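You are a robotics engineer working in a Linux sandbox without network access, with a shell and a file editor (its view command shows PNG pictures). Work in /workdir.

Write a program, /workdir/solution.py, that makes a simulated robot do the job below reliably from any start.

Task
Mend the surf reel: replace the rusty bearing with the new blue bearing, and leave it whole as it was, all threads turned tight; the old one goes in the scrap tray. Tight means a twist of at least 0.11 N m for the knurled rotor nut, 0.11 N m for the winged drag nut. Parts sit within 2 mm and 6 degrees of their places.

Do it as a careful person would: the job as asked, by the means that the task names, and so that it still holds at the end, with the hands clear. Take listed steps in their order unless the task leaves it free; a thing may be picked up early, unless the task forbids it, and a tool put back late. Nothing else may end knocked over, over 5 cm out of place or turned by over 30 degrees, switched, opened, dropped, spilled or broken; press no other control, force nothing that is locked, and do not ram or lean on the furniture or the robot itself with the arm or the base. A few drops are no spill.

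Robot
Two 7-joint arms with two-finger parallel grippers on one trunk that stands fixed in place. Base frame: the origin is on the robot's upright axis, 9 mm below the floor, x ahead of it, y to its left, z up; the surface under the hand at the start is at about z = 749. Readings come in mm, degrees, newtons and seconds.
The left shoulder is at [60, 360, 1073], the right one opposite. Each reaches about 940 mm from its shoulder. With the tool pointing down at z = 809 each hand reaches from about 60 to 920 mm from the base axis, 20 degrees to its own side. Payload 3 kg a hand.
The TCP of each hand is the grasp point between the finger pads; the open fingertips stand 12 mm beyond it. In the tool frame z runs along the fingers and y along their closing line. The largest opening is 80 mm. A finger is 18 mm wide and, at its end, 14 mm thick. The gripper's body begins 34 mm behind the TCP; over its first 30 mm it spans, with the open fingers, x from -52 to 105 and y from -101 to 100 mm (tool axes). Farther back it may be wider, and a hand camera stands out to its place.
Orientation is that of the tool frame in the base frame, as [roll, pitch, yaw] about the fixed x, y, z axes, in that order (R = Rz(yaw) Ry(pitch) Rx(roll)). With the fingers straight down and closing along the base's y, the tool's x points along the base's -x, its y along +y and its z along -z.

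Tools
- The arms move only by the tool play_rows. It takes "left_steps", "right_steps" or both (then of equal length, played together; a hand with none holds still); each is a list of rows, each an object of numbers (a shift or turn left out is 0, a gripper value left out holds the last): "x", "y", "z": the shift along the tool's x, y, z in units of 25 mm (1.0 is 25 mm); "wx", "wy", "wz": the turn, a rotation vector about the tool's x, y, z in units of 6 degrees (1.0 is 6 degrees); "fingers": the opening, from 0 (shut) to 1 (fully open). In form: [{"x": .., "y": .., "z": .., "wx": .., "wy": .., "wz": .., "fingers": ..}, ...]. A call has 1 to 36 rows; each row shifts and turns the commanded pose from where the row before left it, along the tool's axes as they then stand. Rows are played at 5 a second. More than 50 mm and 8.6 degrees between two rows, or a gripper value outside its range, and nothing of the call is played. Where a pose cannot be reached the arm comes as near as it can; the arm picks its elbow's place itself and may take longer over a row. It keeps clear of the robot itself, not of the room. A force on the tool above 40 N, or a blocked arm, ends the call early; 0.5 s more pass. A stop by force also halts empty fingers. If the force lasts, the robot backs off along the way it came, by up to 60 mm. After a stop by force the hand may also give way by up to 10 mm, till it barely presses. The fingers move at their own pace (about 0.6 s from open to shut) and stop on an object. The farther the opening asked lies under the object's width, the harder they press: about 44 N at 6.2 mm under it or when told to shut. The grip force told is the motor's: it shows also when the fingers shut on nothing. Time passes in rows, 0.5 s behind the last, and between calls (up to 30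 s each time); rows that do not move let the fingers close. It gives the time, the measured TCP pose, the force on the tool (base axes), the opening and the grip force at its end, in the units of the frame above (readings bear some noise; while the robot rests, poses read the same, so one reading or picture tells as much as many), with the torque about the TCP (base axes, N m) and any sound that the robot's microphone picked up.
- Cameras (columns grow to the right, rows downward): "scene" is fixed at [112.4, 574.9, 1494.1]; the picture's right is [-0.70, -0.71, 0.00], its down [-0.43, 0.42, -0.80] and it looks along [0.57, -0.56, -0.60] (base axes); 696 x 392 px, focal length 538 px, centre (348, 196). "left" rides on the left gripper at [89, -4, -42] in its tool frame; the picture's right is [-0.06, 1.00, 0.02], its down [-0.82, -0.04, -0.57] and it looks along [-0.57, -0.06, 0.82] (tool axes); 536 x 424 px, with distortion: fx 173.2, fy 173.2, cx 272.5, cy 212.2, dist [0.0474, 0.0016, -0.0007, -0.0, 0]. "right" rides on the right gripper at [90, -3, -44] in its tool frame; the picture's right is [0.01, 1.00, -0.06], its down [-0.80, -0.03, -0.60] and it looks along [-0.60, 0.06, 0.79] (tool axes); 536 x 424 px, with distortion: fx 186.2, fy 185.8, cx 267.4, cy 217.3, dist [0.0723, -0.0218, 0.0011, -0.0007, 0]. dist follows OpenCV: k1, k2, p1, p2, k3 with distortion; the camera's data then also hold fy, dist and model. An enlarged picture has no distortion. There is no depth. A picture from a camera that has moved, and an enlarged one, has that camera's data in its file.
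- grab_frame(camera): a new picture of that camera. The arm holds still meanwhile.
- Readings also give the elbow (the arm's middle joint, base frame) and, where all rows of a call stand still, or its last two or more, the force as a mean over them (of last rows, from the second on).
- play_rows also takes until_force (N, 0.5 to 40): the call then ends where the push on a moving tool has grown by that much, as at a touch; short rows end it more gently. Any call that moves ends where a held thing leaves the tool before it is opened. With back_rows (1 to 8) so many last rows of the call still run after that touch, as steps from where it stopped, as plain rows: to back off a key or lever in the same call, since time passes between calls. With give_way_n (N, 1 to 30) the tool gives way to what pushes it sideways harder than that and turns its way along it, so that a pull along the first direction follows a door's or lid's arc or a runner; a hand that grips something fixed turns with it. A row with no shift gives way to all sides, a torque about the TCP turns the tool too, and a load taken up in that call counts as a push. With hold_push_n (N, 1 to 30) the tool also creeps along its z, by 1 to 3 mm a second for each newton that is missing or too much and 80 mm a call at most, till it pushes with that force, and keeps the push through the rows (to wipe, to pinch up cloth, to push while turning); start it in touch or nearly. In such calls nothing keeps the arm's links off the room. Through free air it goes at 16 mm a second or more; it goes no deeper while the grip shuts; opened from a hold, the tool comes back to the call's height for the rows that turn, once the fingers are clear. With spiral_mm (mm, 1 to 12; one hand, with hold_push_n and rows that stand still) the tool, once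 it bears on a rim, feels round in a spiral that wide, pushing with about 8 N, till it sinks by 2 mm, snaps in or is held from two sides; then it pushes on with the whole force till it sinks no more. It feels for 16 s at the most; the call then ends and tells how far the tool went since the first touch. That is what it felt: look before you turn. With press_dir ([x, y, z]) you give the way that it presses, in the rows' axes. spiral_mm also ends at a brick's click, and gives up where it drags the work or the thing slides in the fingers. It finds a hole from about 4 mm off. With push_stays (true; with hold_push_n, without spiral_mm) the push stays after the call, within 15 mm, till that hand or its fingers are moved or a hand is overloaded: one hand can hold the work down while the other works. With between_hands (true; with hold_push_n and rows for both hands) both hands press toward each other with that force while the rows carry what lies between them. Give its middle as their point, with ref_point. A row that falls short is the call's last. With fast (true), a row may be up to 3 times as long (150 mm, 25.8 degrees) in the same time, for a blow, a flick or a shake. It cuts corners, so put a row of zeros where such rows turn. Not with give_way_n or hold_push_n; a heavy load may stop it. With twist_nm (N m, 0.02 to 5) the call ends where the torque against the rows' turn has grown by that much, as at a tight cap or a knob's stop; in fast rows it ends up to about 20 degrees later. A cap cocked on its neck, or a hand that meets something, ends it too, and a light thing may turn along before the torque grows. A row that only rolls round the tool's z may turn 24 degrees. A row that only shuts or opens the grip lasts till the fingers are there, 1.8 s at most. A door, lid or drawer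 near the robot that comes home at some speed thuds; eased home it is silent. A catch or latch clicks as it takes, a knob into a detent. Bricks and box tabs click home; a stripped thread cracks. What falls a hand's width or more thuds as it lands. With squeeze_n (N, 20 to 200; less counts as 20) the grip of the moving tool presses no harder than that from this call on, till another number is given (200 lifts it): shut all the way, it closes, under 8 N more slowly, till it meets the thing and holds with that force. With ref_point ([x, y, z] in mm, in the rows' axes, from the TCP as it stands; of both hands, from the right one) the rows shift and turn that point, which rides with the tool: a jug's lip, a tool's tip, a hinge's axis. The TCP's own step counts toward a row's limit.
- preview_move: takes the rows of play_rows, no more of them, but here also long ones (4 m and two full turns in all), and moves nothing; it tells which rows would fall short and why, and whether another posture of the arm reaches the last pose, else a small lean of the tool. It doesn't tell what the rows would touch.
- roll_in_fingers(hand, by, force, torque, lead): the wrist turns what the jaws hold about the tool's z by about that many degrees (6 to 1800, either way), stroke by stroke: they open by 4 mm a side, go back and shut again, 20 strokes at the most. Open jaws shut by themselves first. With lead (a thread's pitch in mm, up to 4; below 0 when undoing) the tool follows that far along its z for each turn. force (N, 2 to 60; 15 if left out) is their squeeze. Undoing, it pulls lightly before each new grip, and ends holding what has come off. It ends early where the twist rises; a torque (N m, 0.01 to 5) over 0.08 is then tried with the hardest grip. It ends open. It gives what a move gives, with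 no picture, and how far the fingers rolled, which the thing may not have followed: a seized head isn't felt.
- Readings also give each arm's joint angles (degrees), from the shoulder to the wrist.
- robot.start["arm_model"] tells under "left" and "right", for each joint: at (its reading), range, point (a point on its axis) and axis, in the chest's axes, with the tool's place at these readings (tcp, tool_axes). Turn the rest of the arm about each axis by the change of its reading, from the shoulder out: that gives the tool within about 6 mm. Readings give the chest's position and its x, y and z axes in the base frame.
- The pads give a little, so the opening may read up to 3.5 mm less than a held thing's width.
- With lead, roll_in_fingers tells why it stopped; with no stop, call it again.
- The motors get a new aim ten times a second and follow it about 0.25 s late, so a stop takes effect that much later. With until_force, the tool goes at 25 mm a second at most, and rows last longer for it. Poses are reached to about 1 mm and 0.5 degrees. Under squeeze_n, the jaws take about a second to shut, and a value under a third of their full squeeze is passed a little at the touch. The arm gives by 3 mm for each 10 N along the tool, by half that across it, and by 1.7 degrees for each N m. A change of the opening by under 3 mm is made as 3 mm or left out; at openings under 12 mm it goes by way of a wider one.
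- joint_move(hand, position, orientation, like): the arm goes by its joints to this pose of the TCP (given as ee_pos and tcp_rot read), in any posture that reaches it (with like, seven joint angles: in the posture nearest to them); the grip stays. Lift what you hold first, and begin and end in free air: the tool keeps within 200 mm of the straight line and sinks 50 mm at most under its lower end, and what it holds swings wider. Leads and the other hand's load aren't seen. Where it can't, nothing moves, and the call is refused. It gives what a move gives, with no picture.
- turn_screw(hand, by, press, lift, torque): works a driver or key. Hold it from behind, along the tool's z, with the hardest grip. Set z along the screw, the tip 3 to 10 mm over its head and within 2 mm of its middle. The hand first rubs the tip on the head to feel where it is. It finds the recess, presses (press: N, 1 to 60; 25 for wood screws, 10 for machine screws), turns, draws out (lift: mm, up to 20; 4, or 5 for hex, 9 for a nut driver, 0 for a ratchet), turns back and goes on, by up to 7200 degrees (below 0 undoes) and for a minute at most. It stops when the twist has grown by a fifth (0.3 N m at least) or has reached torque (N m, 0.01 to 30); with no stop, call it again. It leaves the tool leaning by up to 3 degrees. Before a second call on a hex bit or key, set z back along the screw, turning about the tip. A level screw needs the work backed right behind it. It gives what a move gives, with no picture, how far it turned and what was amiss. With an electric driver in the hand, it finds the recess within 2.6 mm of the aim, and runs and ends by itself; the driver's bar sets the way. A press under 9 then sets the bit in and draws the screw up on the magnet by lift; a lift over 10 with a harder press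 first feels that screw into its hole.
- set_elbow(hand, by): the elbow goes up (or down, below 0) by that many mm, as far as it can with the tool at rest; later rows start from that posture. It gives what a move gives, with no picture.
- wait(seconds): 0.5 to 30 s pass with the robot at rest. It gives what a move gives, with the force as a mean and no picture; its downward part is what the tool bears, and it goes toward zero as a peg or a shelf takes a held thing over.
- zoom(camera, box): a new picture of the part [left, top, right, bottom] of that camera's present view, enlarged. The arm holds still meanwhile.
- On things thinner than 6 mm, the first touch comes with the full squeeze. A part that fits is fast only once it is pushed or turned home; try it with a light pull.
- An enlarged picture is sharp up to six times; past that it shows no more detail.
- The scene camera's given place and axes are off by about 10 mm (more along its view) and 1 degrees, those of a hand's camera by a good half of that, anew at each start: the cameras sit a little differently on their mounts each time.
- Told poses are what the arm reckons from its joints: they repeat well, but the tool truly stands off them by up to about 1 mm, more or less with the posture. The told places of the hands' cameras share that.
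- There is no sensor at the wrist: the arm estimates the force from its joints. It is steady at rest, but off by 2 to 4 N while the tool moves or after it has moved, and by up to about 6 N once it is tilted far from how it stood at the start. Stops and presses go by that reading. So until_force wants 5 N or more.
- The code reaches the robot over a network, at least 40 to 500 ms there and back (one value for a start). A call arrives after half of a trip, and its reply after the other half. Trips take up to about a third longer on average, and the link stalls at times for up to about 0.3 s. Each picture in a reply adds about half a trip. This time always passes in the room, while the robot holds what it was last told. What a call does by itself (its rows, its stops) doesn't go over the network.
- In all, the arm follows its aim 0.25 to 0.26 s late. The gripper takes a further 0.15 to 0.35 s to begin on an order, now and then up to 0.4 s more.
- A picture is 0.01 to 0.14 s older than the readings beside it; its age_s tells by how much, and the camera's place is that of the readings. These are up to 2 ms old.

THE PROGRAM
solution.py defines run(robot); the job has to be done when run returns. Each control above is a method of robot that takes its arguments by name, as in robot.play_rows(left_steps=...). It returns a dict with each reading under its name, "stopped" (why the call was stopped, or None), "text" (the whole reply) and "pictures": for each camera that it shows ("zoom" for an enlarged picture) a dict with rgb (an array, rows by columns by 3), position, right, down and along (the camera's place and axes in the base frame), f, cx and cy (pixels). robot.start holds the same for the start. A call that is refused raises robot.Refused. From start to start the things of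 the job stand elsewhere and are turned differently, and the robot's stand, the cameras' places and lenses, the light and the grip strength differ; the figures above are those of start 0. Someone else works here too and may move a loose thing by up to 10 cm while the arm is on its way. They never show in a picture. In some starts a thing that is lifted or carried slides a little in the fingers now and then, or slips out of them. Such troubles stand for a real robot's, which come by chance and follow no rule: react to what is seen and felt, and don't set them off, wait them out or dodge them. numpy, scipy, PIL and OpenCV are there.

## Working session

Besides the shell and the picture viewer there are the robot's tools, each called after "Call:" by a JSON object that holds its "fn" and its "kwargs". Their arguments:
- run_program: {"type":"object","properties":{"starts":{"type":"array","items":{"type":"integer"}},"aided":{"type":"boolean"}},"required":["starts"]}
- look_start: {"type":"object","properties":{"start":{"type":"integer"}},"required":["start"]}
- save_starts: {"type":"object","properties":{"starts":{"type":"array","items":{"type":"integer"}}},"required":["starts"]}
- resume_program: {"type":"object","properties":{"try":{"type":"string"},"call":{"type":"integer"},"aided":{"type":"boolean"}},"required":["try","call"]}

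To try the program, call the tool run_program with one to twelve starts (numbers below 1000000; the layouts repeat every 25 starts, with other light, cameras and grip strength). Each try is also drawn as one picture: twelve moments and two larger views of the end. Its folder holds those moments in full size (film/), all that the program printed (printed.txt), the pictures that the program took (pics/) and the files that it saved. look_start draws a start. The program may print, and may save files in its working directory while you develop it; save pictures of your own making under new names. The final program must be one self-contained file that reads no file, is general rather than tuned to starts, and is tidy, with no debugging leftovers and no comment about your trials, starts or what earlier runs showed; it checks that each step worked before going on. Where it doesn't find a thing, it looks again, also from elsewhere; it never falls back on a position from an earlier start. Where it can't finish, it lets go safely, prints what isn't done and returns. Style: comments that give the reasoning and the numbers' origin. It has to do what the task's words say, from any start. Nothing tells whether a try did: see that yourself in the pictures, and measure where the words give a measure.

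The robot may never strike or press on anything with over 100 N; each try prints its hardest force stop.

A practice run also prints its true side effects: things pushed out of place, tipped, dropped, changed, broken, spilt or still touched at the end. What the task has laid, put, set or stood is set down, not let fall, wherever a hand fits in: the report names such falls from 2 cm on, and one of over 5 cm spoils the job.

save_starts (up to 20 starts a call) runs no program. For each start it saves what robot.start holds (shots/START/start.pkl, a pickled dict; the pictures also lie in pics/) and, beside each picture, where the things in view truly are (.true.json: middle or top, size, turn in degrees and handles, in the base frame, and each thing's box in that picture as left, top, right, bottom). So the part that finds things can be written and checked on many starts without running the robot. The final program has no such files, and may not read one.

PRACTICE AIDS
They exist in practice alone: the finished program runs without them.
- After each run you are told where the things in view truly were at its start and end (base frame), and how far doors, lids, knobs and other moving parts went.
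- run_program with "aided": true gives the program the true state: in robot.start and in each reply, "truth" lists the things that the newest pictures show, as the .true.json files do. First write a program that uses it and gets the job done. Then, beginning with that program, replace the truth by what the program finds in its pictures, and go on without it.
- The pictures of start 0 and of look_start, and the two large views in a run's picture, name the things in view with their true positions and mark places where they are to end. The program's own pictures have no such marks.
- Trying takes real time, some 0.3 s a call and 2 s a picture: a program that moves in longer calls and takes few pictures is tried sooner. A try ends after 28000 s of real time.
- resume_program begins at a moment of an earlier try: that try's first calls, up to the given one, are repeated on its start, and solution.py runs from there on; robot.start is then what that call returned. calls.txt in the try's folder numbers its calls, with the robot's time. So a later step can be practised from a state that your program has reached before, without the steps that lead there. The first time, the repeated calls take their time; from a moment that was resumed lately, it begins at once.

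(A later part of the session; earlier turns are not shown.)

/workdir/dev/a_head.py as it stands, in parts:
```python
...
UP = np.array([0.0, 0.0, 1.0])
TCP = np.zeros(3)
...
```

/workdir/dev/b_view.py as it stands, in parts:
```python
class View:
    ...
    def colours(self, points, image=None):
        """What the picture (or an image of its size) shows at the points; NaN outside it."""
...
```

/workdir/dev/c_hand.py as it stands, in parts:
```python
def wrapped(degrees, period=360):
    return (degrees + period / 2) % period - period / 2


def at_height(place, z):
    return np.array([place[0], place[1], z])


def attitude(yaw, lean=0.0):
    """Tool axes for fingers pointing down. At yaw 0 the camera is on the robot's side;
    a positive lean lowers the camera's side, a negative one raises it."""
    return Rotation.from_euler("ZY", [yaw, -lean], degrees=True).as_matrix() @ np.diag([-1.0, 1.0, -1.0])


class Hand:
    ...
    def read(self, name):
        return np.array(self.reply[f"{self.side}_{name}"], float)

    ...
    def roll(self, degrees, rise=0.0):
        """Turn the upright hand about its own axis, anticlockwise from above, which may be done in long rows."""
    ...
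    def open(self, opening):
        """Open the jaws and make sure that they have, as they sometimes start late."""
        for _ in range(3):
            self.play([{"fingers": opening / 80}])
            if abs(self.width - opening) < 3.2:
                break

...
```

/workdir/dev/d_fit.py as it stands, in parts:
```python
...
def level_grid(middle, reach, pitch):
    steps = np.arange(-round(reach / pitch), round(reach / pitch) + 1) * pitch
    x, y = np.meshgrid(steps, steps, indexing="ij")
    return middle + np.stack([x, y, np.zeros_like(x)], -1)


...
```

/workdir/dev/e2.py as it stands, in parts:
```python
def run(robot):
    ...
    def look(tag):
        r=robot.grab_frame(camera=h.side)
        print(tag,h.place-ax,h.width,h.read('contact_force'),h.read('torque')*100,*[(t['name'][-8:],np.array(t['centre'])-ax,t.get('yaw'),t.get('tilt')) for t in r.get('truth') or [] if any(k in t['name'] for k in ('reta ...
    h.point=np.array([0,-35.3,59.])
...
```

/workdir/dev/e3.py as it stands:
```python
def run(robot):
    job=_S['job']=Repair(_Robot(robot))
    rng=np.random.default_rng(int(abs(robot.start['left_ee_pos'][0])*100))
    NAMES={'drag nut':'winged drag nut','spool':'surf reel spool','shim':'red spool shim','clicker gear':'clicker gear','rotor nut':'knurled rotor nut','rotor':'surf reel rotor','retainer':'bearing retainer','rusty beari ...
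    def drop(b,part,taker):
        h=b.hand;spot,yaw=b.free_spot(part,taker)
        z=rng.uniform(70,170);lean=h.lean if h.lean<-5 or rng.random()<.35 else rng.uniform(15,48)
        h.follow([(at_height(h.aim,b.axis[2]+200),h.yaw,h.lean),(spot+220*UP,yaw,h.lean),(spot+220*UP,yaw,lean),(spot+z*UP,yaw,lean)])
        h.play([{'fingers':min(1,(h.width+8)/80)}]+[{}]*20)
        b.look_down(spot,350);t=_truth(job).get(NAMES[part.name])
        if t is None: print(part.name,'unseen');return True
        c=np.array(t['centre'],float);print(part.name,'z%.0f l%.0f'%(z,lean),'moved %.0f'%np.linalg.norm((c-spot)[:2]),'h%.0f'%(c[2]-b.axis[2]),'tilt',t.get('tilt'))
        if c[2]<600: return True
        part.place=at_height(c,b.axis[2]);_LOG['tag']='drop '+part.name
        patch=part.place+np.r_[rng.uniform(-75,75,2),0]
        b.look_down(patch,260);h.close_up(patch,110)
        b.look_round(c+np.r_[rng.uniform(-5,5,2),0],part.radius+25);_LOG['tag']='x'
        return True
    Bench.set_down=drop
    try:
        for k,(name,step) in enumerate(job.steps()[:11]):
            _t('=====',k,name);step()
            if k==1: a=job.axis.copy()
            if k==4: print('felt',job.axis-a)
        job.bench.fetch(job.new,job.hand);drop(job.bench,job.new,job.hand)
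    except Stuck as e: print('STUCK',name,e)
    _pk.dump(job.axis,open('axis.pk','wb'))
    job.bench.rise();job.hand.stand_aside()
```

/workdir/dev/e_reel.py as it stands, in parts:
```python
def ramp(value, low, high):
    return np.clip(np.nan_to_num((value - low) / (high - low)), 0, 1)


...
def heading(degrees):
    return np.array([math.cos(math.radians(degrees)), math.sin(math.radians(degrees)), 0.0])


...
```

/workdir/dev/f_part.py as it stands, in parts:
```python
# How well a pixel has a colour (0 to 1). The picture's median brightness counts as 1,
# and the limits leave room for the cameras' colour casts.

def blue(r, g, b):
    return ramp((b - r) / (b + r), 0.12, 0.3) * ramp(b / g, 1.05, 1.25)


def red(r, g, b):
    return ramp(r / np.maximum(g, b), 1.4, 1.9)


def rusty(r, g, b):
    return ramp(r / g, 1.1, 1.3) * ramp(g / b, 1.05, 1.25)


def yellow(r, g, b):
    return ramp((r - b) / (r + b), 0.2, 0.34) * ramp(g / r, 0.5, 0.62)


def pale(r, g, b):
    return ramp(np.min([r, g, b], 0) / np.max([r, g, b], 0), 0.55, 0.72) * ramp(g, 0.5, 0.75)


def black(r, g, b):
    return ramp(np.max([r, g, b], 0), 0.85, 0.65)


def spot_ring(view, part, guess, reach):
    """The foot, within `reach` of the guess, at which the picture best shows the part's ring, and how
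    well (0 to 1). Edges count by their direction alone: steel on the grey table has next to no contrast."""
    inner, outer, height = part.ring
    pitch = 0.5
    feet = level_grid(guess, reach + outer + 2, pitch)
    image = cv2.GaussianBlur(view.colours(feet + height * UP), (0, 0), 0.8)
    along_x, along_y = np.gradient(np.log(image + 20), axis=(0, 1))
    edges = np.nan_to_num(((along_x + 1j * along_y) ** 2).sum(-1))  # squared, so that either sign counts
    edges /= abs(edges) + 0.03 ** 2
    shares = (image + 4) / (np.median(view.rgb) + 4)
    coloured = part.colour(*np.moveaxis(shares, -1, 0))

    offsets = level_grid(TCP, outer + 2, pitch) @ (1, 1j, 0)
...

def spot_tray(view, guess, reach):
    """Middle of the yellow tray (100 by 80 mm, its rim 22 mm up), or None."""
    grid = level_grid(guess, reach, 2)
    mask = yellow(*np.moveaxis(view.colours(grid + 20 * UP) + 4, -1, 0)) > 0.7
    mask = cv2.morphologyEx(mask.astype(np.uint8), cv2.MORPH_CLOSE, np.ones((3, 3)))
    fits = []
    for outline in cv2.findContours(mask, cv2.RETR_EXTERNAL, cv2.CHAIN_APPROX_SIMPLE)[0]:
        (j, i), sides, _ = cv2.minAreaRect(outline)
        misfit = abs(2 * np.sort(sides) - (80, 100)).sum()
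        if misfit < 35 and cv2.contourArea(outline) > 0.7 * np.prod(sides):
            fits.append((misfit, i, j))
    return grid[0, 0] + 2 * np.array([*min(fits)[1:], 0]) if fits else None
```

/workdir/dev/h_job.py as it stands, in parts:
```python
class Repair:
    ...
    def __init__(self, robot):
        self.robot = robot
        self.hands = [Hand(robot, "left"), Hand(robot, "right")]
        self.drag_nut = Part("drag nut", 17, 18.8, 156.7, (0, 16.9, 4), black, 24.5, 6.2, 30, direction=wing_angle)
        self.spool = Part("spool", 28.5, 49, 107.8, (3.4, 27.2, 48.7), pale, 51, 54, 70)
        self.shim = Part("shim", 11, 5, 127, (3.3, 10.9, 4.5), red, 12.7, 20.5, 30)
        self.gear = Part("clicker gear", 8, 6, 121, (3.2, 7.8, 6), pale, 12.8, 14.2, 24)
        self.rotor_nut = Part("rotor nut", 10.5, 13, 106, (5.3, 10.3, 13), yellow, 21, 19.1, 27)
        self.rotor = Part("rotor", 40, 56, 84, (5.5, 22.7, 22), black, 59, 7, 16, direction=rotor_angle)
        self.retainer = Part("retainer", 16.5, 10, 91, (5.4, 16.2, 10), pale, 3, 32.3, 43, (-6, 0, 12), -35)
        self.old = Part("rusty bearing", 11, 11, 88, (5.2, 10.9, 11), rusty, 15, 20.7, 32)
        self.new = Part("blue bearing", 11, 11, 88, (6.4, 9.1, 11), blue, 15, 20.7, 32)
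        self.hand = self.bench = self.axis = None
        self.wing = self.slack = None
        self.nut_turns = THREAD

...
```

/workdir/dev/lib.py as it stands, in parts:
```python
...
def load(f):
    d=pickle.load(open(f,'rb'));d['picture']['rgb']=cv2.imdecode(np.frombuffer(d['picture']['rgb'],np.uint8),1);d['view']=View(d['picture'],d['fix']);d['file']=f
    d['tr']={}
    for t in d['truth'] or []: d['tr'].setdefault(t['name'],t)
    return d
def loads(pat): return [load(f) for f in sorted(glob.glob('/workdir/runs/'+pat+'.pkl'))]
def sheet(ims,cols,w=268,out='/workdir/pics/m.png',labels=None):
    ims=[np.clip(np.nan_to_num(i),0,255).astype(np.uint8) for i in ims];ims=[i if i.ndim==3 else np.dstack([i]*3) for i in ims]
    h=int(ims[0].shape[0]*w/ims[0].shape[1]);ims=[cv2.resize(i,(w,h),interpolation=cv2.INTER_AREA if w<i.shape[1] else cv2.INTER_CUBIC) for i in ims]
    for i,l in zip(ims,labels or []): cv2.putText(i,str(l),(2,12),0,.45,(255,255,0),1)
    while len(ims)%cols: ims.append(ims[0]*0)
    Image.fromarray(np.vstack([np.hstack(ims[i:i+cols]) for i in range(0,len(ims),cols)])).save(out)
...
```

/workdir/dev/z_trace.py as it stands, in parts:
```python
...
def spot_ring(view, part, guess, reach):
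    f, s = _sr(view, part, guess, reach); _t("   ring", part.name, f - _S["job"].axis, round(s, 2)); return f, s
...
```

```bash
cd /workdir && mkdir -p dev/old/v2 && cp dev/[a-h]_*.py dev/old/v2/ && cat > /tmp/p.py <<'E'
def orange(r, g, b):
    return ramp(r / g, 1.1, 1.35) * ramp(r / b, 1.3, 1.8)
def teal(r, g, b):
    return ramp(g / r, 1.1, 1.4) * ramp(g / b, 0.88, 1.0)
def yellow(r, g, b):
    return ramp((r - b) / (r + b), 0.14, 0.28) * ramp(g / r, 0.5, 0.62)

class Shape:
    def __init__(self, *pieces):
        self.colours = [piece[0] for piece in pieces]
        self.radius, self.height = (max(piece[k] for piece in pieces) for k in (2, 4))
        self.round = all(len(piece) == 5 for piece in pieces)
        self.pitch = 0.25 + self.radius / 50
        grain = self.pitch / 1.8
        layers = np.linspace(0, self.height, math.ceil(self.height / grain) + 1)
        grid = (level_grid(TCP, self.radius, grain).reshape(-1, 1, 3) + np.outer(layers, UP)).reshape(-1, 3)
        measures = np.hypot(grid[:, 0], grid[:, 1]), grid[:, 2], grid[:, 0]
        points, faces = [], []
        for n, (_, *limits) in enumerate(pieces):
            depths = np.array([(measures[k // 2] - limit) * (-1) ** k for k, limit in enumerate(limits)])
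            skin = abs(depths.min(0) - grain / 2) <= grain * 0.51
            points.append(grid[skin])
            faces.append(6 * n + depths[:, skin].argmin(0))
        self.points, self.faces = np.vstack(points), np.concatenate(faces)

    def posed(self, angle, tilt):
        points = Rotation.from_euler("ZY", [angle, tilt], degrees=True).apply(self.points - self.height / 2 * UP)
        return points, -points[:, 2].min()

    def drawn(self, points, eye):
        flat = (eye + (points - eye) * (eye[2] / (eye[2] - points[:, 2:])))[:, :2]
        cells = np.round(flat / self.pitch).astype(int)
        half = abs(cells).max() + 3
        order = np.argsort(points[:, 2].astype(np.float32))
        faces = np.full((2 * half + 1,) * 2, 255, np.uint8)
        faces[tuple(cells[order].T + half)] = self.faces[order]
        return faces

def edge_field(image, faint):
    along_x, along_y = np.gradient(cv2.GaussianBlur(image, (0, 0), 0.8), axis=(0, 1))
    edges = ((along_x + 1j * along_y) ** 2).sum(-1)
    return edges / (abs(edges) + faint ** 2)

def summed(values, weights):
    return cv2.filter2D(values.astype(np.float32), -1, weights.astype(np.float32), borderType=cv2.BORDER_CONSTANT)

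def matches(view, shape, guess, reach, tilt, angles, full=False):
    lift = shape.posed(0, tilt)[1]
    feet = level_grid(guess, reach + shape.radius + shape.height / 2, shape.pitch)
    image = view.colours(feet + lift * UP)
    edges = np.nan_to_num(edge_field(np.log(image + 20), 0.03))
    shares = np.moveaxis(cv2.GaussianBlur(image, (0, 0), 0.8) + 4, -1, 0) / (np.median(view.rgb) + 4)
    coloured = [colour(*shares) for colour in shape.colours]
    out = []
    for angle in angles:
        faces = shape.drawn(shape.posed(angle, tilt)[0], view.eye - guess - lift * UP)
        lines = edge_field((faces[..., None] == np.unique(faces)).astype(np.float32), 0.4)
        lines *= abs(lines)
        fit = (summed(edges.real, lines.real) + summed(edges.imag, lines.imag)) / abs(lines).sum()
        tint = sum(summed(each, faces // 6 == n) for n, each in enumerate(coloured)) / (faces < 255).sum()
        score = fit * tint ** 2 * (abs(feet - guess).max(-1) < reach)
        best = np.unravel_index(score.argmax(), score.shape)
        top = (np.maximum(score - 0.8 * score.max(), 0) + 1e-12) * (np.linalg.norm(feet - feet[best], axis=-1) < 4 * shape.pitch)
        out.append((float(score.max()), np.tensordot(top, feet, 2) / top.sum(), fit[best], tint[best], abs(lines).sum()))
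    return out

SH={'drag nut':(Shape((black,3,17,0,4.6),(black,0,15.5,4.6,18.8,-3.3,3.3)),(0,133,180)),
'spool':(Shape((orange,26,28.5,0,28),(orange,3.2,26,24,28),(teal,3.2,24.5,28,46),(pale,3.2,27.3,46,49)),(0,93,180)),
'shim':(Shape((red,3.3,10.9,0,5)),(0,90)),
'clicker gear':(Shape((pale,3.2,7.8,0,6)),(0,90)),
'rotor nut':(Shape((yellow,5.3,8,0,4),(yellow,5.3,10.3,4,13)),(0,90,180)),
'rotor':(Shape((black,17,23,0,22),(black,5.5,23,17,22),(black,23,35,4,11,-6,6),(black,32,38.6,9,56,-6,6),(pale,37.7,39.7,52,55,0,40)),(0,73)),
'retainer':(Shape((pale,11,16.3,0,10),(pale,5.4,16.3,8,10)),(0,90,180)),
'rusty bearing':(Shape((rusty,5.2,10.9,0,11)),(0,90)),
'blue bearing':(Shape((pale,5.2,6.4,0,11),(blue,6.4,9.1,0,11),(pale,9.1,10.9,0,11)),(0,90))}
NAMES={'drag nut':'winged drag nut','spool':'surf reel spool','shim':'red spool shim','clicker gear':'clicker gear','rotor nut':'knurled rotor nut','rotor':'surf reel rotor','retainer':'bearing retainer','rusty bearing':'rusty bearing','blue bearing':'blue bearing'}
def poses(views,n,guess,reach=25):
    shape,tilts=SH[n];res=[]
    for tilt in tilts:
        angles=[0] if shape.round and tilt%180==0 else range(0,360,10)
        ms=[matches(v,shape,guess,reach,tilt,angles) for v in views]
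        k=int(np.argmax([sum(m[i][0] for m in ms) for i in range(len(angles))]))
        res.append((np.mean([m[k][0] for m in ms]),tilt,angles[k],[m[k] for m in ms]))
    return res
def overlay(view,n,foot,angle,tilt):
    shape=SH[n][0];pts,lift=shape.posed(angle,tilt);f=shape.drawn(pts,view.eye-foot-lift*UP);half=len(f)//2
    g=level_grid(foot+lift*UP,half*shape.pitch,shape.pitch/3);im=np.nan_to_num(view.colours(g))
    F=cv2.resize(f,None,fx=3,fy=3,interpolation=0)[1:-1,1:-1];e=(F!=np.roll(F,1,0))|(F!=np.roll(F,1,1));im[e]=im[e]*.4+np.array([0,255,0])*.6
    return im
E
cat > /tmp/a.py <<'E'
exec(open('/workdir/dev/lib.py').read());import time;t0=time.time();exec(open('/tmp/p.py').read());print(time.time()-t0,[len(s.points) for s,_ in SH.values()])
ims=[];lab=[]
for s,n in [(32,'drag nut'),(34,'drag nut'),(30,'spool'),(28,'spool'),(26,'rotor nut'),(31,'rotor nut'),(28,'rotor'),(31,'rotor'),(31,'clicker gear')]:
    ds=loads(f'055_start{s}/v???_drop-'+n.replace(' ','-'));ax=pickle.load(open(f'/workdir/runs/055_start{s}/axis.pk','rb'))
    t0=time.time();r=max(poses([d['view'] for d in ds[1:3]],n,at_height(ds[1]['target'],ax[2])),key=lambda r:r[0]);print(n,time.time()-t0)
    for d,m in zip(ds[1:3],r[3]): ims.append(overlay(d['view'],n,m[1],r[2],r[1]));lab.append(f"{n} {r[1]} {m[0]:.2f}")
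sheet(ims,6,266,labels=lab)
E
python3 /tmp/a.py
```

```text
0.6162750720977783 [44666, 142996, 26016, 19904, 38684, 50417, 57396, 32752, 63360]
drag nut 2.941831350326538
drag nut 2.850346088409424
spool 1.9731485843658447
spool 2.013479709625244
rotor nut 1.0331566333770752
rotor nut 1.0029048919677734
rotor 3.2679014205932617
rotor 3.279252290725708
clicker gear 0.6871769428253174<string>:42: RuntimeWarning: invalid value encountered in divide
```

View /workdir/pics/m.png

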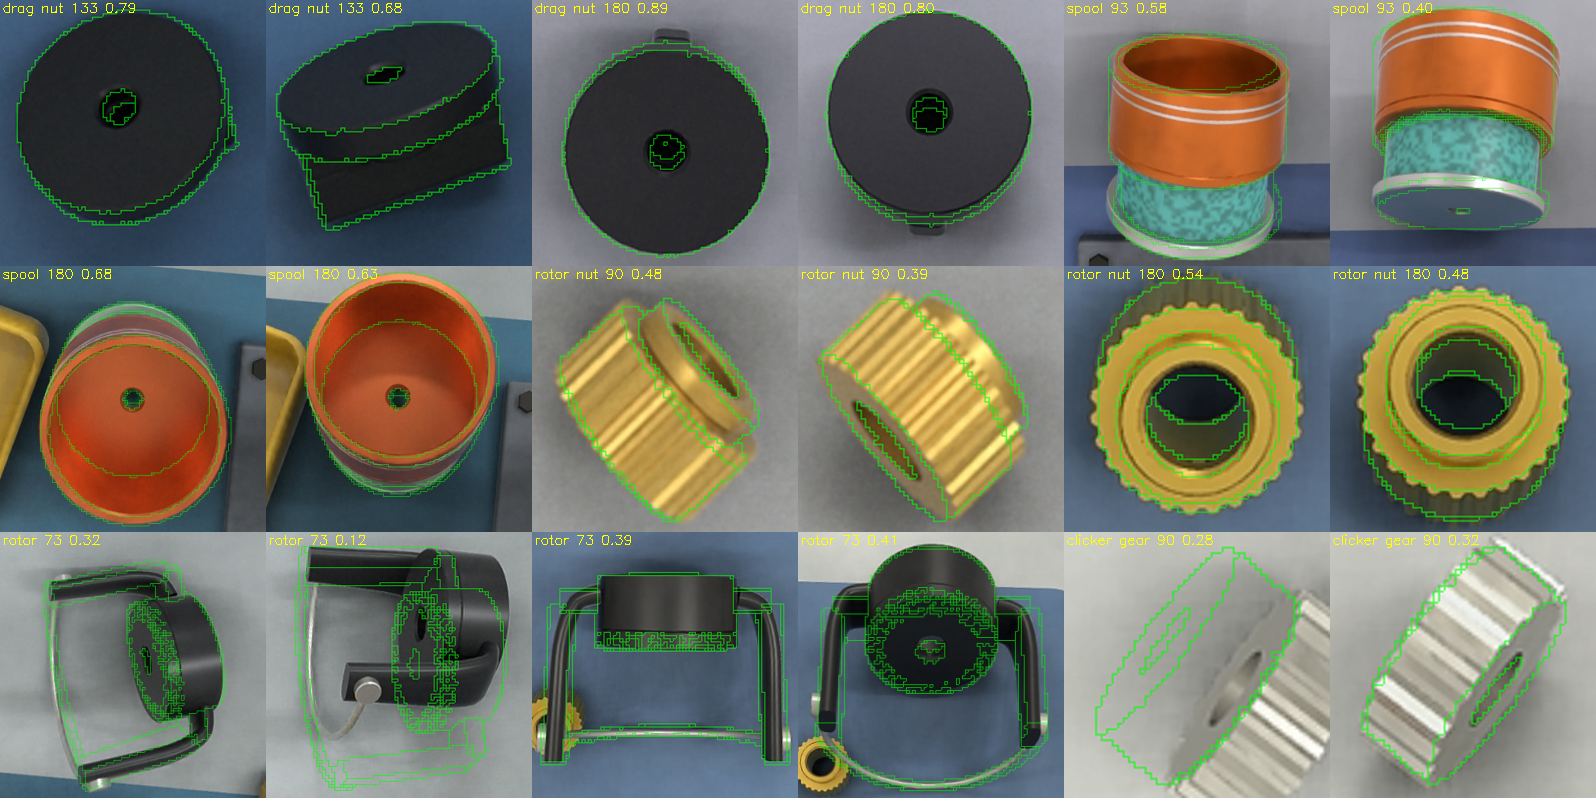

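```bash
cd /workdir && python3 - <<'E'
s=open('/tmp/p.py').read()
s=s.replace("def __init__(self, *pieces):","def __init__(self, *pieces, ribs=0):\n        self.pieces, self.ribs = pieces, ribs")
s=s.replace("""        self.points, self.faces = np.vstack(points), np.concatenate(faces)
""","""        self.points, self.faces = np.vstack(points), np.concatenate(faces)
        around = self.points @ (1, 1j, 0)
        self.faces += 3 * ((self.faces == 6 * len(pieces) - 5) & (np.sin(ribs * np.angle(around)) > 0))
""")
s=s.replace("(pale,3.2,7.8,0,6))","(pale,3.2,7.8,0,6),ribs=18)").replace("(yellow,5.3,10.3,4,13))","(yellow,5.3,10.3,4,13),ribs=20)")
s=s.replace("(black,17,23,0,22),(black,5.5,23,17,22),(black,23,35,4,11,-6,6),(black,32,38.6,9,56,-6,6)","(black,17,23,0,17),(black,5.5,23,17,22),(black,23,34,4,11,-5,5),(black,32,38,11,56,-5,5)")
open('/tmp/p.py','w').write(s)
E
cat > /tmp/data.py <<'E'
def cases():
    out=[]
    for n in NAMES:
        for s in range(25,37):
            fs=sorted(glob.glob(f'/workdir/runs/055_start{s}/v???_drop-'+n.replace(' ','-')+'.pkl'))
            if len(fs)<3: continue
            ds=[pickle.load(open(f,'rb')) for f in fs];ax=pickle.load(open(f'/workdir/runs/055_start{s}/axis.pk','rb'))
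            t=[t for d in ds for t in d['truth'] or [] if t['name']==NAMES[n]]
            if t: out.append(dict(n=n,s=s,fs=fs[1:3],coarse=fs[0],z=ax[2],guess=at_height(ds[1]['target'],ax[2]),t=t[-1]))
    for s in range(12):
        for k,n in ((1,'blue bearing'),(11,'rusty bearing'),(13,'retainer'),(14,'rotor'),(15,'rotor nut'),(17,'clicker gear'),(18,'shim'),(19,'spool'),(20,'drag nut')):
            fs=[f for f in sorted(glob.glob(f'/workdir/runs/054_start{s}/v???_{k:02d}-*.pkl'))]
            ds=[pickle.load(open(f,'rb')) for f in fs]
            for i in range(len(ds)-1):
                a,b=ds[i:i+2]
                if a['kind']=='zoom'==b['kind'] and np.allclose(a['target'],b['target']):
                    t=[t for d in (a,b) for t in d['truth'] or [] if t['name']==NAMES[n]]
                    if t and np.linalg.norm((t[-1]['centre']-a['target'])[:2])<20:
                        z=a['target'][2]-RINGH[n];out.append(dict(n=n,s=s,fs=fs[i:i+2],coarse=None,z=z,guess=at_height(a['target'],z),t=t[-1]));break
    return out
RINGH={'drag nut':4,'spool':48.7,'shim':4.5,'clicker gear':6,'rotor nut':13,'rotor':22,'retainer':10,'rusty bearing':11,'blue bearing':11}
E
cat > /tmp/a.py <<'E'
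exec(open('/workdir/dev/lib.py').read());import time;exec(open('/tmp/p.py').read());exec(open('/tmp/data.py').read())
C=cases();pickle.dump(C,open('/workdir/dev/cases.pk','wb'));print(len(C))
import sys
for n in sys.argv[1:]:
    cs=[c for c in C if c['n']==n and min(abs(c['t']['tilt']-t) for t in SH[n][1])<3];cs=[c for c in cs if c['t']['tilt']>5]+[c for c in cs if c['t']['tilt']<=5][::3]
    items=[]
    for c in cs:
        vs=[load(f)['view'] for f in c['fs']];r=min(poses(vs,n,c['guess']),key=lambda r:abs(r[1]-c['t']['tilt']))
        a=r[2]
        if r[1]%180 or not SH[n][0].round:
            A=np.arange(a-8,a+8.1,2);a=A[np.argmax(sum(np.array([m[0] for m in matches(v,SH[n][0],c['guess'],20,r[1],A)]) for v in vs))]
        for v,m in zip(vs,r[3]): items.append((v,m[1],r[1],a))
    ribs=SH[n][0].ribs;P=[list(p) for p in SH[n][0].pieces]
    def tot(P):
        sh=Shape(*P,ribs=ribs);return np.mean([matches(v,sh,g,3,t,[a])[0][0] for v,g,t,a in items])
    best=tot(P);print(n,best,flush=True)
    for step in (1.0,.5,.5,.25):
        vals=sorted({(k>2,k>4,abs(p[k])) for p in P for k in range(1,len(p)) if p[k]!=0})
        for isz,isx,v in vals:
            if isz and not isx and v==max(p[4] for p in P): continue
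            for d in (step,-step):
                Q=[[x if k==0 or (k>2,k>4,abs(x))!=(isz,isx,v) else round(x+np.sign(x)*d,2) for k,x in enumerate(p)] for p in P]
                s=tot(Q)
                if s>best+.001: best,P=s,Q;break
    print(n,best,[(p[0].__name__,*map(float,p[1:])) for p in P],flush=True)
E
(python3 /tmp/a.py spool 'drag nut' shim 'rusty bearing' > /tmp/o1 2>&1 &) ; python3 /tmp/a.py rotor 'rotor nut' 'clicker gear' retainer 'blue bearing' 2>&1 | grep -v Warn; sleep 20; cat /tmp/o1
```

```text
135
rotor 0.47545032910001656
rotor 0.5356940232057495 [('black', 17.0, 23.0, 0.0, 17.0), ('black', 5.5, 23.0, 17.0, 22.0), ('black', 23.0, 33.5, 4.0, 10.0, -5.0, 5.0), ('black', 33.5, 37.0, 10.0, 56.0, -5.0, 5.0), ('pale', 37.7, 38.7, 53.0, 56.0, 0.0, 40.0)]
rotor nut 0.6006108021305147
rotor nut 0.6083031514114517 [('yellow', 5.55, 6.5, 0.0, 4.0), ('yellow', 5.55, 10.3, 4.0, 13.0)]
clicker gear 0.3921852944302575
clicker gear 0.41781853161383403 [('pale', 3.45, 7.3, 0.0, 6.0)]
retainer 0.4842480225882753
retainer 0.7781881748616749 [('pale', 12.0, 15.8, 0.0, 10.0), ('pale', 6.15, 15.8, 9.0, 10.0)]
blue bearing 0.6239765734088564
blue bearing 0.659008472070992 [('pale', 5.7, 6.65, 0.0, 11.0), ('blue', 6.65, 9.1, 0.0, 11.0), ('pale', 9.1, 10.65, 0.0, 11.0)]
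<string>:45: RuntimeWarning: invalid value encountered in divide
135
spool 0.6803449270346777
spool 0.7440404825459861 [('orange', 25.5, 27.5, 0.0, 27.0), ('orange', 3.45, 25.5, 24.0, 27.0), ('teal', 3.45, 24.0, 27.0, 45.25), ('pale', 3.45, 27.05, 45.25, 49.0)]
drag nut 0.7663320042241971
drag nut 0.7811349738176593 [('black', 4.0, 16.75, 0.0, 4.6), ('black', 0.0, 15.5, 4.6, 18.8, -3.55, 3.55)]
shim 0.7980882597044036
shim 0.8850026738586388 [('red', 3.55, 10.4, 0.0, 5.0)]
rusty bearing 0.6300868949062876
rusty bearing 0.6909850473612333 [('rusty', 5.2, 10.4, 0.0, 11.0)]
```

```bash
cd /workdir && python3 - <<'E'
s=open('/tmp/p.py').read()
i=s.index("SH={");j=s.index("NAMES=")
s=s[:i]+"""SH={'drag nut':(Shape((black,4,16.7,0,4.6),(black,0,15.5,4.6,18.8,-3.5,3.5)),(0,133,180)),
'spool':(Shape((orange,25.5,27.5,0,27),(orange,3.5,25.5,24,27),(teal,3.5,24,27,45.3),(pale,3.5,27,45.3,49)),(0,93,180)),
'shim':(Shape((red,3.5,10.5,0,5)),(0,90)),
'clicker gear':(Shape((pale,3.4,7.4,0,6),ribs=18),(0,90)),
'rotor nut':(Shape((yellow,5.5,7.5,0,4),(yellow,5.5,10.2,4,13),ribs=20),(0,90,180)),
'rotor':(Shape((black,17,23,0,17),(black,5.5,23,17,22),(black,23,33.5,4,10,-5,5),(black,33,37,10,56,-5,5),(pale,37.7,38.7,53,56,0,40)),(0,73)),
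'retainer':(Shape((pale,11.5,15.9,0,10),(pale,6,11.5,8,10)),(0,90,180)),
'rusty bearing':(Shape((rusty,5.3,10.5,0,11)),(0,90)),
'blue bearing':(Shape((pale,5.5,6.6,0,11),(blue,6.6,9.1,0,11),(pale,9.1,10.6,0,11)),(0,90))}
"""+s[j:]
open('/tmp/p.py','w').write(s)
E
cat > /tmp/a.py <<'E'
exec(open('/workdir/dev/lib.py').read());import time;exec(open('/tmp/p.py').read())
import warnings;warnings.simplefilter('ignore')
C=pickle.load(open('/workdir/dev/cases.pk','rb'))
for n in sys.argv[1:]:
    print(n,end=': ')
    for c in C:
        if c['n']!=n: continue
        vs=[load(f)['view'] for f in c['fs']];R=sorted(poses(vs,n,c['guess']),key=lambda r:-r[0]);r=R[0]
        a,b=r[3][0][1],r[3][1][1];mid=(a+b)/2;ring=np.mean([spot_ring(v,PARTS[n],c['guess'],25)[0] for v in vs],0)
        base=(vs[1].eye-vs[0].eye);dz=(a-b)@base/(base@base)*(vs[0].eye[2]-c['z']-SH[n][0].height/2)
        tt=c['t']['tilt'];ok=abs(tt-r[1])<20 or (180 not in SH[n][1] and tt==180 and r[1]==0)
        print(f"[{c['s']}{'' if ok else ' BAD%d'%tt} t{r[1]} {r[3][0][0]:.2f},{r[3][1][0]:.2f}/{R[1][0]:.2f} z{dz:.1f} e{np.linalg.norm((mid-(ring if r[1]==0 else c['t']['centre']))[:2]):.1f}]".replace('0.','.'),end='')
    print()
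E
(python3 /tmp/a.py spool 'drag nut' shim 'rusty bearing' > /tmp/o1 2>&1 &) ; python3 /tmp/a.py rotor 'rotor nut' 'clicker gear' retainer 'blue bearing' 2>&1 | grep -v Warn; sleep 25; cat /tmp/o1
```

```text
rotor: [25 t73 .30,.22/.10 z-.2 e3.6][26 t0 .64,.63/.15 z-.3 e.2][28 t73 .37,.14/.14 z3.1 e5.4][29 t73 .47,.50/.10 z-.9 e2.3][31 t73 .55,.56/.12 z.0 e2.7][34 t73 .57,.53/.17 z1.0 e1.9][0 t0 .59,.66/.12 z-.4 e.6][3 t0 .66,.67/.15 z-.4 e.4][4 t0 .65,.69/.14 z-.1 e.4][5 t0 .70,.66/.14 z-.2 e.2][6 t0 .65,.65/.13 z-.8 e.5][7 t0 .63,.66/.13 z.2 e.3][8 t0 .62,.64/.14 z-.2 e.4][9 t0 .66,.68/.14 z-.4 e.3][11 t0 .63,.65/.13 z-.6 e.3]
rotor nut: [25 t0 .63,.64/.41 z-.8 e.0][26 t90 .54,.50/.21 z.3 e.4][28 t0 .53,.46/.32 z-.3 e.0][29 t0 .61,.54/.40 z-.9 e.1][31 t180 .49,.44/.41 z.8 e.0][34 t180 .51,.39/.37 z6.5 e.9][0 t0 .65,.65/.43 z-.6 e.0][3 t0 .61,.62/.43 z.3 e.1][4 t0 .65,.50/.39 z.1 e.1][5 t0 .63,.63/.42 z.3 e.0][6 t0 .65,.61/.43 z.0 e.0][7 t0 .64,.64/.43 z.4 e.0][8 t0 .66,.63/.43 z-.2 e.1][9 t0 .71,.65/.47 z-.5 e.1][11 t0 .60,.59/.40 z-.2 e.0]
clicker gear: [25 t0 .37,.37/.16 z.4 e.1][26 t0 .45,.46/.16 z.2 e.1][28 t0 .44,.14/.17 z3.4 e18.9][29 t90 .49,.28/.17 z1.3 e.2][31 t90 .41,.45/.23 z1.2 e.4][34 t90 .49,.34/.16 z2.1 e.5][36 t90 .60,.52/.21 z-.7 e1.3][0 t0 .40,.42/.15 z.3 e.0][3 t0 .34,.34/.13 z.5 e.1][5 t0 .36,.37/.14 z.1 e.1][6 t0 .38,.36/.13 z.8 e.1][7 t0 .39,.38/.14 z.9 e.0][8 t0 .39,.40/.15 z1.0 e.1][9 t0 .32,.36/.14 z-.3 e.2]
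retainer: [25 t0 .60,.62/.41 z-.5 e.1][28 t0 .60,.59/.40 z-.5 e.1][29 t0 .55,.56/.38 z-1.0 e.1][0 t0 .63,.61/.43 z-.5 e.0][3 t0 .52,.50/.38 z-.5 e.1][4 t0 .51,.49/.36 z-.9 e.1][5 t0 .61,.58/.41 z.0 e.1][6 t0 .56,.52/.38 z-.5 e.1][7 t0 .55,.53/.38 z-.3 e.1][8 t0 .66,.63/.43 z-.1 e.0][9 t0 .52,.49/.38 z-1.2 e.1][11 t0 .65,.63/.43 z.0 e.0]
blue bearing: [25 t0 .75,.35/.28 z-.6 e.0][28 t0 .76,.73/.19 z-.4 e.1][0 t0 .78,.73/.20 z-.8 e.0][1 t0 .71,.62/.20 z-.8 e.0][2 t0 .75,.66/.20 z-.5 e.1][3 t0 .57,.45/.19 z-.7 e.1][4 t0 .68,.48/.10 z-1.4 e.1][5 t0 .76,.71/.10 z-.6 e.1][6 t0 .75,.63/.09 z-.5 e.0][7 t0 .62,.52/.18 z-1.3 e.1][8 t0 .84,.73/.12 z-.4 e.1][9 t0 .63,.44/.15 z-.4 e.1][10 t0 .77,.74/.22 z-1.3 e.1][11 t0 .79,.75/.19 z-1.0 e.1]
spool: [25 t0 .79,.79/.01 z-1.2 e.3][26 t0 .81,.76/.01 z-1.1 e.4][28 t180 .70,.69/.17 z-.8 e2.2][29 t0 .65,.75/.01 z-.5 e.5][30 t93 .64,.45/.12 z1.0 e.8][31 t0 .69,.74/.01 z-1.2 e.2][32 t93 .66,.60/.09 z1.1 e.9][33 t93 .55,.51/.09 z-.7 e1.0][34 t180 .59,.46/.14 z4.7 e1.6][36 t93 .70,.67/.11 z.6 e.9][0 t0 .80,.81/.01 z-.7 e.0][3 t0 .79,.73/.01 z-.7 e.1][5 t0 .77,.79/.01 z-.3 e.1][6 t0 .77,.78/.01 z-.8 e.0][7 t0 .77,.64/.01 z-.5 e.8][8 t0 .80,.81/.02 z-1.0 e.1][9 t0 .81,.70/.01 z-.2 e.0]
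drag nut: [25 t0 .76,.72/.61 z-1.4 e.0][26 t0 .69,.69/.61 z-1.4 e.1][27 t0 .69,.60/.56 z-.6 e.3][28 t0 .75,.70/.65 z.1 e.2][29 t0 .79,.59/.48 z.0 e.0][30 BAD0 t180 .14,.27/.20 z-33.4 e13.7][31 t0 .68,.70/.61 z-1.3 e.2][32 t133 .82,.69/.52 z-.1 e.9][33 t0 .62,.32/.40 z1.9 e.1][34 t180 .90,.83/.51 z1.5 e.4][36 t0 .76,.72/.57 z-1.3 e.2][0 t0 .86,.69/.61 z-.6 e.0][3 t0 .87,.74/.65 z-.8 e.0][5 t0 .83,.85/.65 z-.4 e.0][6 t0 .85,.72/.63 z-.9 e.0][8 t0 .84,.69/.63 z.3 e.1][9 t0 .86,.75/.64 z-1.6 e.1]
shim: [25 t0 .86,.88/.25 z-.3 e.1][26 t0 .86,.89/.29 z.2 e.0][28 t0 .85,.87/.25 z-.5 e.0][29 t0 .86,.85/.29 z-.3 e.0][30 t0 .89,.90/.29 z-.7 e.0][31 t0 .87,.88/.28 z-.2 e.0][32 t0 .85,.86/.28 z.9 e.0][33 t0 .86,.86/.27 z-.6 e.1][34 t0 .87,.87/.28 z1.4 e.0][36 t0 .88,.87/.27 z-.6 e.0][0 t0 .89,.90/.29 z-.2 e.0][3 t0 .87,.86/.29 z.5 e.0][5 t0 .86,.87/.27 z.1 e.0][6 t0 .88,.88/.29 z.1 e.0][7 t0 .85,.86/.28 z.6 e.0][8 t0 .90,.90/.29 z.6 e.0][9 t0 .88,.87/.30 z-.9 e.0]
rusty bearing: [25 t0 .63,.66/.25 z-.7 e.0][28 t0 .62,.63/.22 z-.7 e.0][29 t0 .43,.51/.20 z-1.3 e.1][0 t0 .51,.55/.22 z-.5 e.1][1 t0 .63,.64/.27 z-.7 e.0][2 t0 .85,.85/.35 z-.7 e.1][3 t0 .64,.66/.27 z.1 e.1][4 t0 .75,.75/.30 z-.5 e.1][5 t0 .77,.81/.32 z-.0 e.1][6 t0 .70,.73/.30 z-.4 e.0][7 t0 .75,.74/.32 z.3 e.1][8 t0 .79,.79/.33 z.3 e.1][9 t0 .83,.86/.34 z-1.0 e.1][11 t0 .60,.65/.26 z.3 e.0]
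```

```bash
cd /workdir && python3 - <<'E'
s=open('dev/f_part.py').read()
tray=s[s.index("def spot_tray"):]
new='''# How well a pixel has a colour (0 to 1). The picture's median brightness counts as 1,
# and the limits leave room for the cameras' colour casts.

def blue(r, g, b):
    return ramp((b - r) / (b + r), 0.12, 0.3) * ramp(b / g, 1.05, 1.25)


def teal(r, g, b):
    return ramp(g / r, 1.1, 1.4) * ramp(g / b, 0.88, 1.0)


def red(r, g, b):
    return ramp(r / np.maximum(g, b), 1.4, 1.9)


def orange(r, g, b):
    return ramp(r / g, 1.1, 1.35) * ramp(r / b, 1.3, 1.8)


def rusty(r, g, b):
    return ramp(r / g, 1.1, 1.3) * ramp(g / b, 1.05, 1.25)


def yellow(r, g, b):
    return ramp((r - b) / (r + b), 0.14, 0.3) * ramp(g / r, 0.5, 0.62)


def pale(r, g, b):
    return ramp(np.min([r, g, b], 0) / np.max([r, g, b], 0), 0.55, 0.72) * ramp(g, 0.5, 0.75)


def black(r, g, b):
    return ramp(np.max([r, g, b], 0), 0.85, 0.65)


def edge_field(image, faint):
    """Edges as complex numbers of twice their direction, so that either sign counts. All that are stronger
    than `faint` count alike: steel on the grey table has next to no contrast."""
    along_x, along_y = np.gradient(cv2.GaussianBlur(image, (0, 0), 0.8), axis=(0, 1))
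    edges = np.nan_to_num(((along_x + 1j * along_y) ** 2).sum(-1))
    return edges / (abs(edges) + faint ** 2)


def summed(values, weights):
    return cv2.filter2D(values.astype(np.float32), -1, weights.astype(np.float32), borderType=cv2.BORDER_CONSTANT)


class Shape:
    """A part as a set of tubes: colour, inner and outer radius, bottom and top, and for
    those that aren't whole, from which x to which. `tilts` are the ways it can lie on the table."""

    def __init__(self, *tubes, tilts=(0, 90), ribs=0):
        self.tilts, self.colours = tilts, [tube[0] for tube in tubes]
        self.radius, self.height = (max(tube[k] for tube in tubes) for k in (2, 4))
        self.round = all(len(tube) == 5 for tube in tubes)
        self.pitch = 0.25 + self.radius / 50  # mm a pixel of its drawings
        grain = self.pitch / 1.8  # fine enough to leave no pixel empty
        layers = np.outer(np.linspace(0, self.height, math.ceil(self.height / grain) + 1), UP)
        grid = (level_grid(TCP, self.radius, grain).reshape(-1, 1, 3) + layers).reshape(-1, 3)
        measures = np.hypot(grid[:, 0], grid[:, 1]), grid[:, 2], grid[:, 0]
        points, faces = [], []
        for n, (_, *limits) in enumerate(tubes):
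            depths = np.array([(measures[k // 2] - limit) * (-1) ** k for k, limit in enumerate(limits)])
            skin = abs(depths.min(0) - grain / 2) < 0.51 * grain
            points.append(grid[skin] - self.height / 2 * UP)
            faces.append(6 * n + depths[:, skin].argmin(0))
        self.points, self.faces = np.vstack(points), np.concatenate(faces)
        outer_wall = self.faces == 6 * len(tubes) - 5
        self.ribs = 3 * (outer_wall & (np.sin(ribs * np.angle(self.points @ (1, 1j, 0))) > 0))

    def rest_height(self, tilt):
        """How high its middle is when it touches the table."""
        return -(self.points @ turned(0, tilt)[2]).min()

    def drawings(self, eye, tilt, angles):
        """Which of its faces shows where (255 for none), seen from `eye` and drawn on the level of its middle."""
        points = self.points @ turned(0, tilt).T
        order = np.argsort(points[:, 2])  # what is higher is drawn later
        points, faces = points[order], (self.faces + self.ribs * (tilt == 90))[order]
        scale = eye[2] / (eye[2] - points[:, 2])
        spread, shift = points @ (1, 1j, 0) * scale, eye @ (1, 1j, 0) * (1 - scale)
        for angle in angles:
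            flat = (spread * (heading(angle) @ (1, 1j, 0)) + shift) / self.pitch
            cells = np.round([flat.real, flat.imag]).astype(int)
            half = abs(cells).max() + 3
            drawing = np.full((2 * half + 1, 2 * half + 1), 255, np.uint8)
            drawing[tuple(cells + half)] = faces
            yield drawing

    def matches(self, view, guess, reach, tilt, angles):
        """For each angle, how well the picture shows it within `reach` of the guess (0 to 1), and where."""
        middle = self.rest_height(tilt) * UP
        places = level_grid(guess, reach + self.radius + self.height / 2, self.pitch)
        image = view.colours(places + middle)
        edges = edge_field(np.log(image + 20), 0.03)
        shares = np.moveaxis(cv2.GaussianBlur(image, (0, 0), 0.8) + 4, -1, 0) / (np.median(view.rgb) + 4)
        tints = [colour(*shares) for colour in self.colours]
        in_reach = abs(places - guess).max(-1) < reach
        for drawing in self.drawings(view.eye - guess - middle, tilt, angles):
            lines = edge_field((drawing[..., None] == np.unique(drawing)).astype(np.float32), 0.4)
            lines *= abs(lines)
            outline = (summed(edges.real, lines.real) + summed(edges.imag, lines.imag)) / abs(lines).sum()
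            colour = sum(summed(tint, drawing // 6 == n) for n, tint in enumerate(tints)) / (drawing < 255).sum()
            score = outline * colour ** 2 * in_reach
            i, j = np.unravel_index(score.argmax(), score.shape)
            peak = np.s_[max(i - 3, 0):i + 4, max(j - 3, 0):j + 4]
            weights = np.maximum(score[peak] - 0.8 * score[i, j], 1e-12)
            yield score[i, j], *np.tensordot(weights, places[peak], 2) / weights.sum()

    def spot(self, views, guess, reach):
        """How it lies by all the views (tilt, angle), and each view's score and place for that."""
        def best(tilt, angles):
            angles = [0] if self.round and tilt % 180 == 0 else angles
            found = np.array([list(self.matches(view, guess, reach, tilt, angles)) for view in views])
            k = found[..., 0].sum(0).argmax()
            return tilt, angles[k], found[:, k, 0], found[:, k, 1:]

        def refined(tilt):
            return best(tilt, best(tilt, range(0, 360, 10))[1] + np.arange(-6, 7))

        return max(map(refined, self.tilts), key=lambda found: found[2].sum())


'''
open('dev/f_part.py','w').write(new+tray.replace("> 0.7\n","> 0.95\n",1))
s=open('dev/c_hand.py').read()
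s=s.replace('''def attitude(yaw, lean=0.0):''','''def turned(angle, tilt):
    """Axes of a thing that is tilted toward the direction `angle`."""
    return Rotation.from_euler("ZY", [angle, tilt], degrees=True).as_matrix()


def attitude(yaw, lean=0.0):''').replace('''Rotation.from_euler("ZY", [yaw, -lean], degrees=True).as_matrix() @ np.diag''','''turned(yaw, -lean) @ np.diag''')
open('dev/c_hand.py','w').write(s)
E
cat > /tmp/p.py <<'E'
SH={'drag nut':Shape((black,4,16.7,0,4.6),(black,0,15.5,4.6,18.8,-3.5,3.5),tilts=(0,133,180)),
'spool':Shape((orange,25.5,27.5,0,27),(orange,3.5,25.5,24,27),(teal,3.5,24,27,45.3),(pale,3.5,27,45.3,49),tilts=(0,93,180)),
'shim':Shape((red,3.5,10.5,0,5)),
'clicker gear':Shape((pale,3.4,7.4,0,6),ribs=18),
'rotor nut':Shape((yellow,5.5,7.5,0,4),(yellow,5.5,10.2,4,13),ribs=20,tilts=(0,90,180)),
'rotor':Shape((black,17,23,0,17),(black,5.5,23,17,22),(black,23,33.5,4,10,-5,5),(black,33,37,10,56,-5,5),(pale,37.7,38.7,53,56,0,40),tilts=(0,73)),
'retainer':Shape((pale,11.5,15.9,0,10),(pale,6,11.5,8,10),tilts=(0,90,180)),
'rusty bearing':Shape((rusty,5.3,10.5,0,11)),
'blue bearing':Shape((pale,5.5,6.6,0,11),(blue,6.6,9.1,0,11),(pale,9.1,10.6,0,11))}
NAMES={'drag nut':'winged drag nut','spool':'surf reel spool','shim':'red spool shim','clicker gear':'clicker gear','rotor nut':'knurled rotor nut','rotor':'surf reel rotor','retainer':'bearing retainer','rusty bearing':'rusty bearing','blue bearing':'blue bearing'}
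E
cat > /tmp/a.py <<'E'
exec(open('/workdir/dev/lib.py').read());import time;exec(open('/tmp/p.py').read())
C=pickle.load(open('/workdir/dev/cases.pk','rb'))
for n in sys.argv[1:]:
    print(n,end=': ');S=SH[n]
    for c in C:
        if c['n']!=n: continue
        vs=[load(f)['view'] for f in c['fs']];t0=time.time();tilt,ang,sc,pl=S.spot(vs,c['guess'],25);t1=time.time()-t0
        T=np.array(c['t']['centre'])
        if not c['coarse']:
            if not S.round: print(f"[{min(sc):.2f} a{wrapped(ang-PARTS[n].direction(vs,pl.mean(0)),180 if n!='rotor' else 360):.0f} {(pl.mean(0)-np.mean([0*T],0)-T+(8.5*heading(ang) if n=='rotor' else 0))[:2].round(1)}]",end='')
            else: print(f"{min(sc):.2f}",end=' ')
            continue
        d=load(c['coarse']);t0=time.time();F=[S.spot([d['view']],g,38) for g in level_grid(at_height(d['target'],c['z']),72,72).reshape(-1,3)];t2=time.time()-t0
        near=[np.linalg.norm((f[3][0]-T)[:2])<18 for f in F]
        print(f"[{c['s']} {c['t']['tilt']}:t{tilt} {min(sc):.2f} C{max([f[2][0] for f,k in zip(F,near) if k]+[0]):.2f}/{max([f[2][0] for f,k in zip(F,near) if not k]+[0]):.2f}]".replace('0.','.'),end='',flush=True)
    print(' time %.1f %.1f'%(t1,t2))
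E
(python3 /tmp/a.py spool 'drag nut' shim 'rusty bearing' > /tmp/o1 2>&1 &) ; python3 /tmp/a.py rotor 'rotor nut' 'clicker gear' retainer 'blue bearing' 2>&1 | grep -v Warn; while pgrep -f /tmp/a.py >/dev/null -x; do sleep 3; done; sleep 100; cat /tmp/o1
```

```text
rotor: [25 72:t73 .22 C.31/.06][26 0:t0 .66 C.59/.16][28 73:t73 .14 C.38/.04][29 73:t73 .46 C.52/.19][31 73:t73 .58 C.51/.13][34 73:t73 .53 C.49/.09][0.59 a-0 [ 0.2 -0.5]][0.66 a0 [1.  0.2]][0.65 a0 [-0.4  0.3]][0.66 a1 [ 0.5 -0.3]][0.64 a0 [ 0.9 -0.3]][0.63 a2 [0.4 0.9]][0.61 a-0 [1.1 0.2]][0.66 a-1 [-0.4 -0.3]][0.64 a0 [-0.2  0.1]] time 4.2 21.1
rotor nut: [25 0:t0 .70 C.73/.02][26 90:t90 .51 C.46/.06][28 0:t0 .51 C.64/.29][29 0:t0 .60 C.50/.18][31 180:t180 .48 C.62/.26][34 162:t180 .40 C.63/.16]0.73 0.69 0.51 0.70 0.69 0.70 0.73 0.72 0.66  time 1.4 7.8
clicker gear: [25 0:t0 .40 C.59/.23][26 0:t0 .49 C.66/.22][28 180:t0 .14 C.50/.29][29 90:t90 .27 C.33/.37][31 90:t90 .42 C.44/.17][34 90:t90 .33 C.32/.12][36 90:t90 .52 C.51/.18]0.43 0.36 0.37 0.39 0.39 0.40 0.35  time 0.9 9.9
retainer: [25 0:t0 .60 C.61/.27][28 0:t0 .59 C.56/.43][29 0:t0 .55 C.60/.45]0.61 0.50 0.49 0.58 0.52 0.53 0.63 0.49 0.63  time 1.3 7.0
blue bearing: [25 0:t0 .35 C.79/.34][28 0:t0 .73 C.58/.45]0.73 0.62 0.66 0.45 0.48 0.71 0.63 0.52 0.73 0.44 0.74 0.75  time 1.4 8.4
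spool: [25 0:t0 .79 C.69/.08][26 0:t0 .76 C.75/.09][28 180:t180 .69 C.75/.12][29 0:t0 .65 C.65/.07][30 93:t93 .61 C.67/.24][31 0:t0 .69 C.69/.06][32 93:t93 .68 C.60/.17][33 93:t93 .72 C.75/.17][34 171:t180 .46 C.61/.04][36 93:t93 .67 C.66/.09]0.80 0.73 0.77 0.77 0.64 0.80 0.70  time 2.6 13.5
drag nut: [25 0:t0 .73 C.76/.12][26 0:t0 .74 C.75/.04][27 0:t0 .60 C.73/.32][28 0:t0 .71 C.82/.35][29 0:t0 .62 C.70/.32][30 0:t133 .13 C.00/.39][31 0:t0 .70 C.86/.28][32 133:t133 .69 C.81/.00][33 11:t0 .32 C.69/.19][34 180:t180 .84 C.88/.31][36 0:t0 .72 C.77/.30][0.69 a-90 [ 0.4 -0.1]][0.74 a-90 [ 0.6 -0.5]][0.83 a-90 [ 0.7 -0.7]][0.72 a-90 [ 0.7 -0.6]][0.69 a-90 [0.6 0.1]][0.76 a89 [ 0.1 -0.8]] time 2.8 16.5
shim: [25 0:t0 .86 C.90/.00][26 180:t0 .86 C.91/.15][28 0:t0 .85 C.84/-.00][29 0:t0 .85 C.88/-.00][30 180:t0 .89 C.90/.39][31 0:t0 .87 C.91/.13][32 0:t0 .85 C.84/.02][33 180:t0 .86 C.92/-.00][34 0:t0 .87 C.82/.00][36 0:t0 .87 C.79/.00]0.89 0.86 0.86 0.88 0.85 0.90 0.87  time 0.7 4.5
rusty bearing: [25 0:t0 .63 C.67/.04][28 0:t0 .62 C.69/.00][29 180:t0 .43 C.37/.28]0.51 0.63 0.85 0.64 0.75 0.77 0.70 0.74 0.79 0.83 0.60  time 0.8 4.4
```

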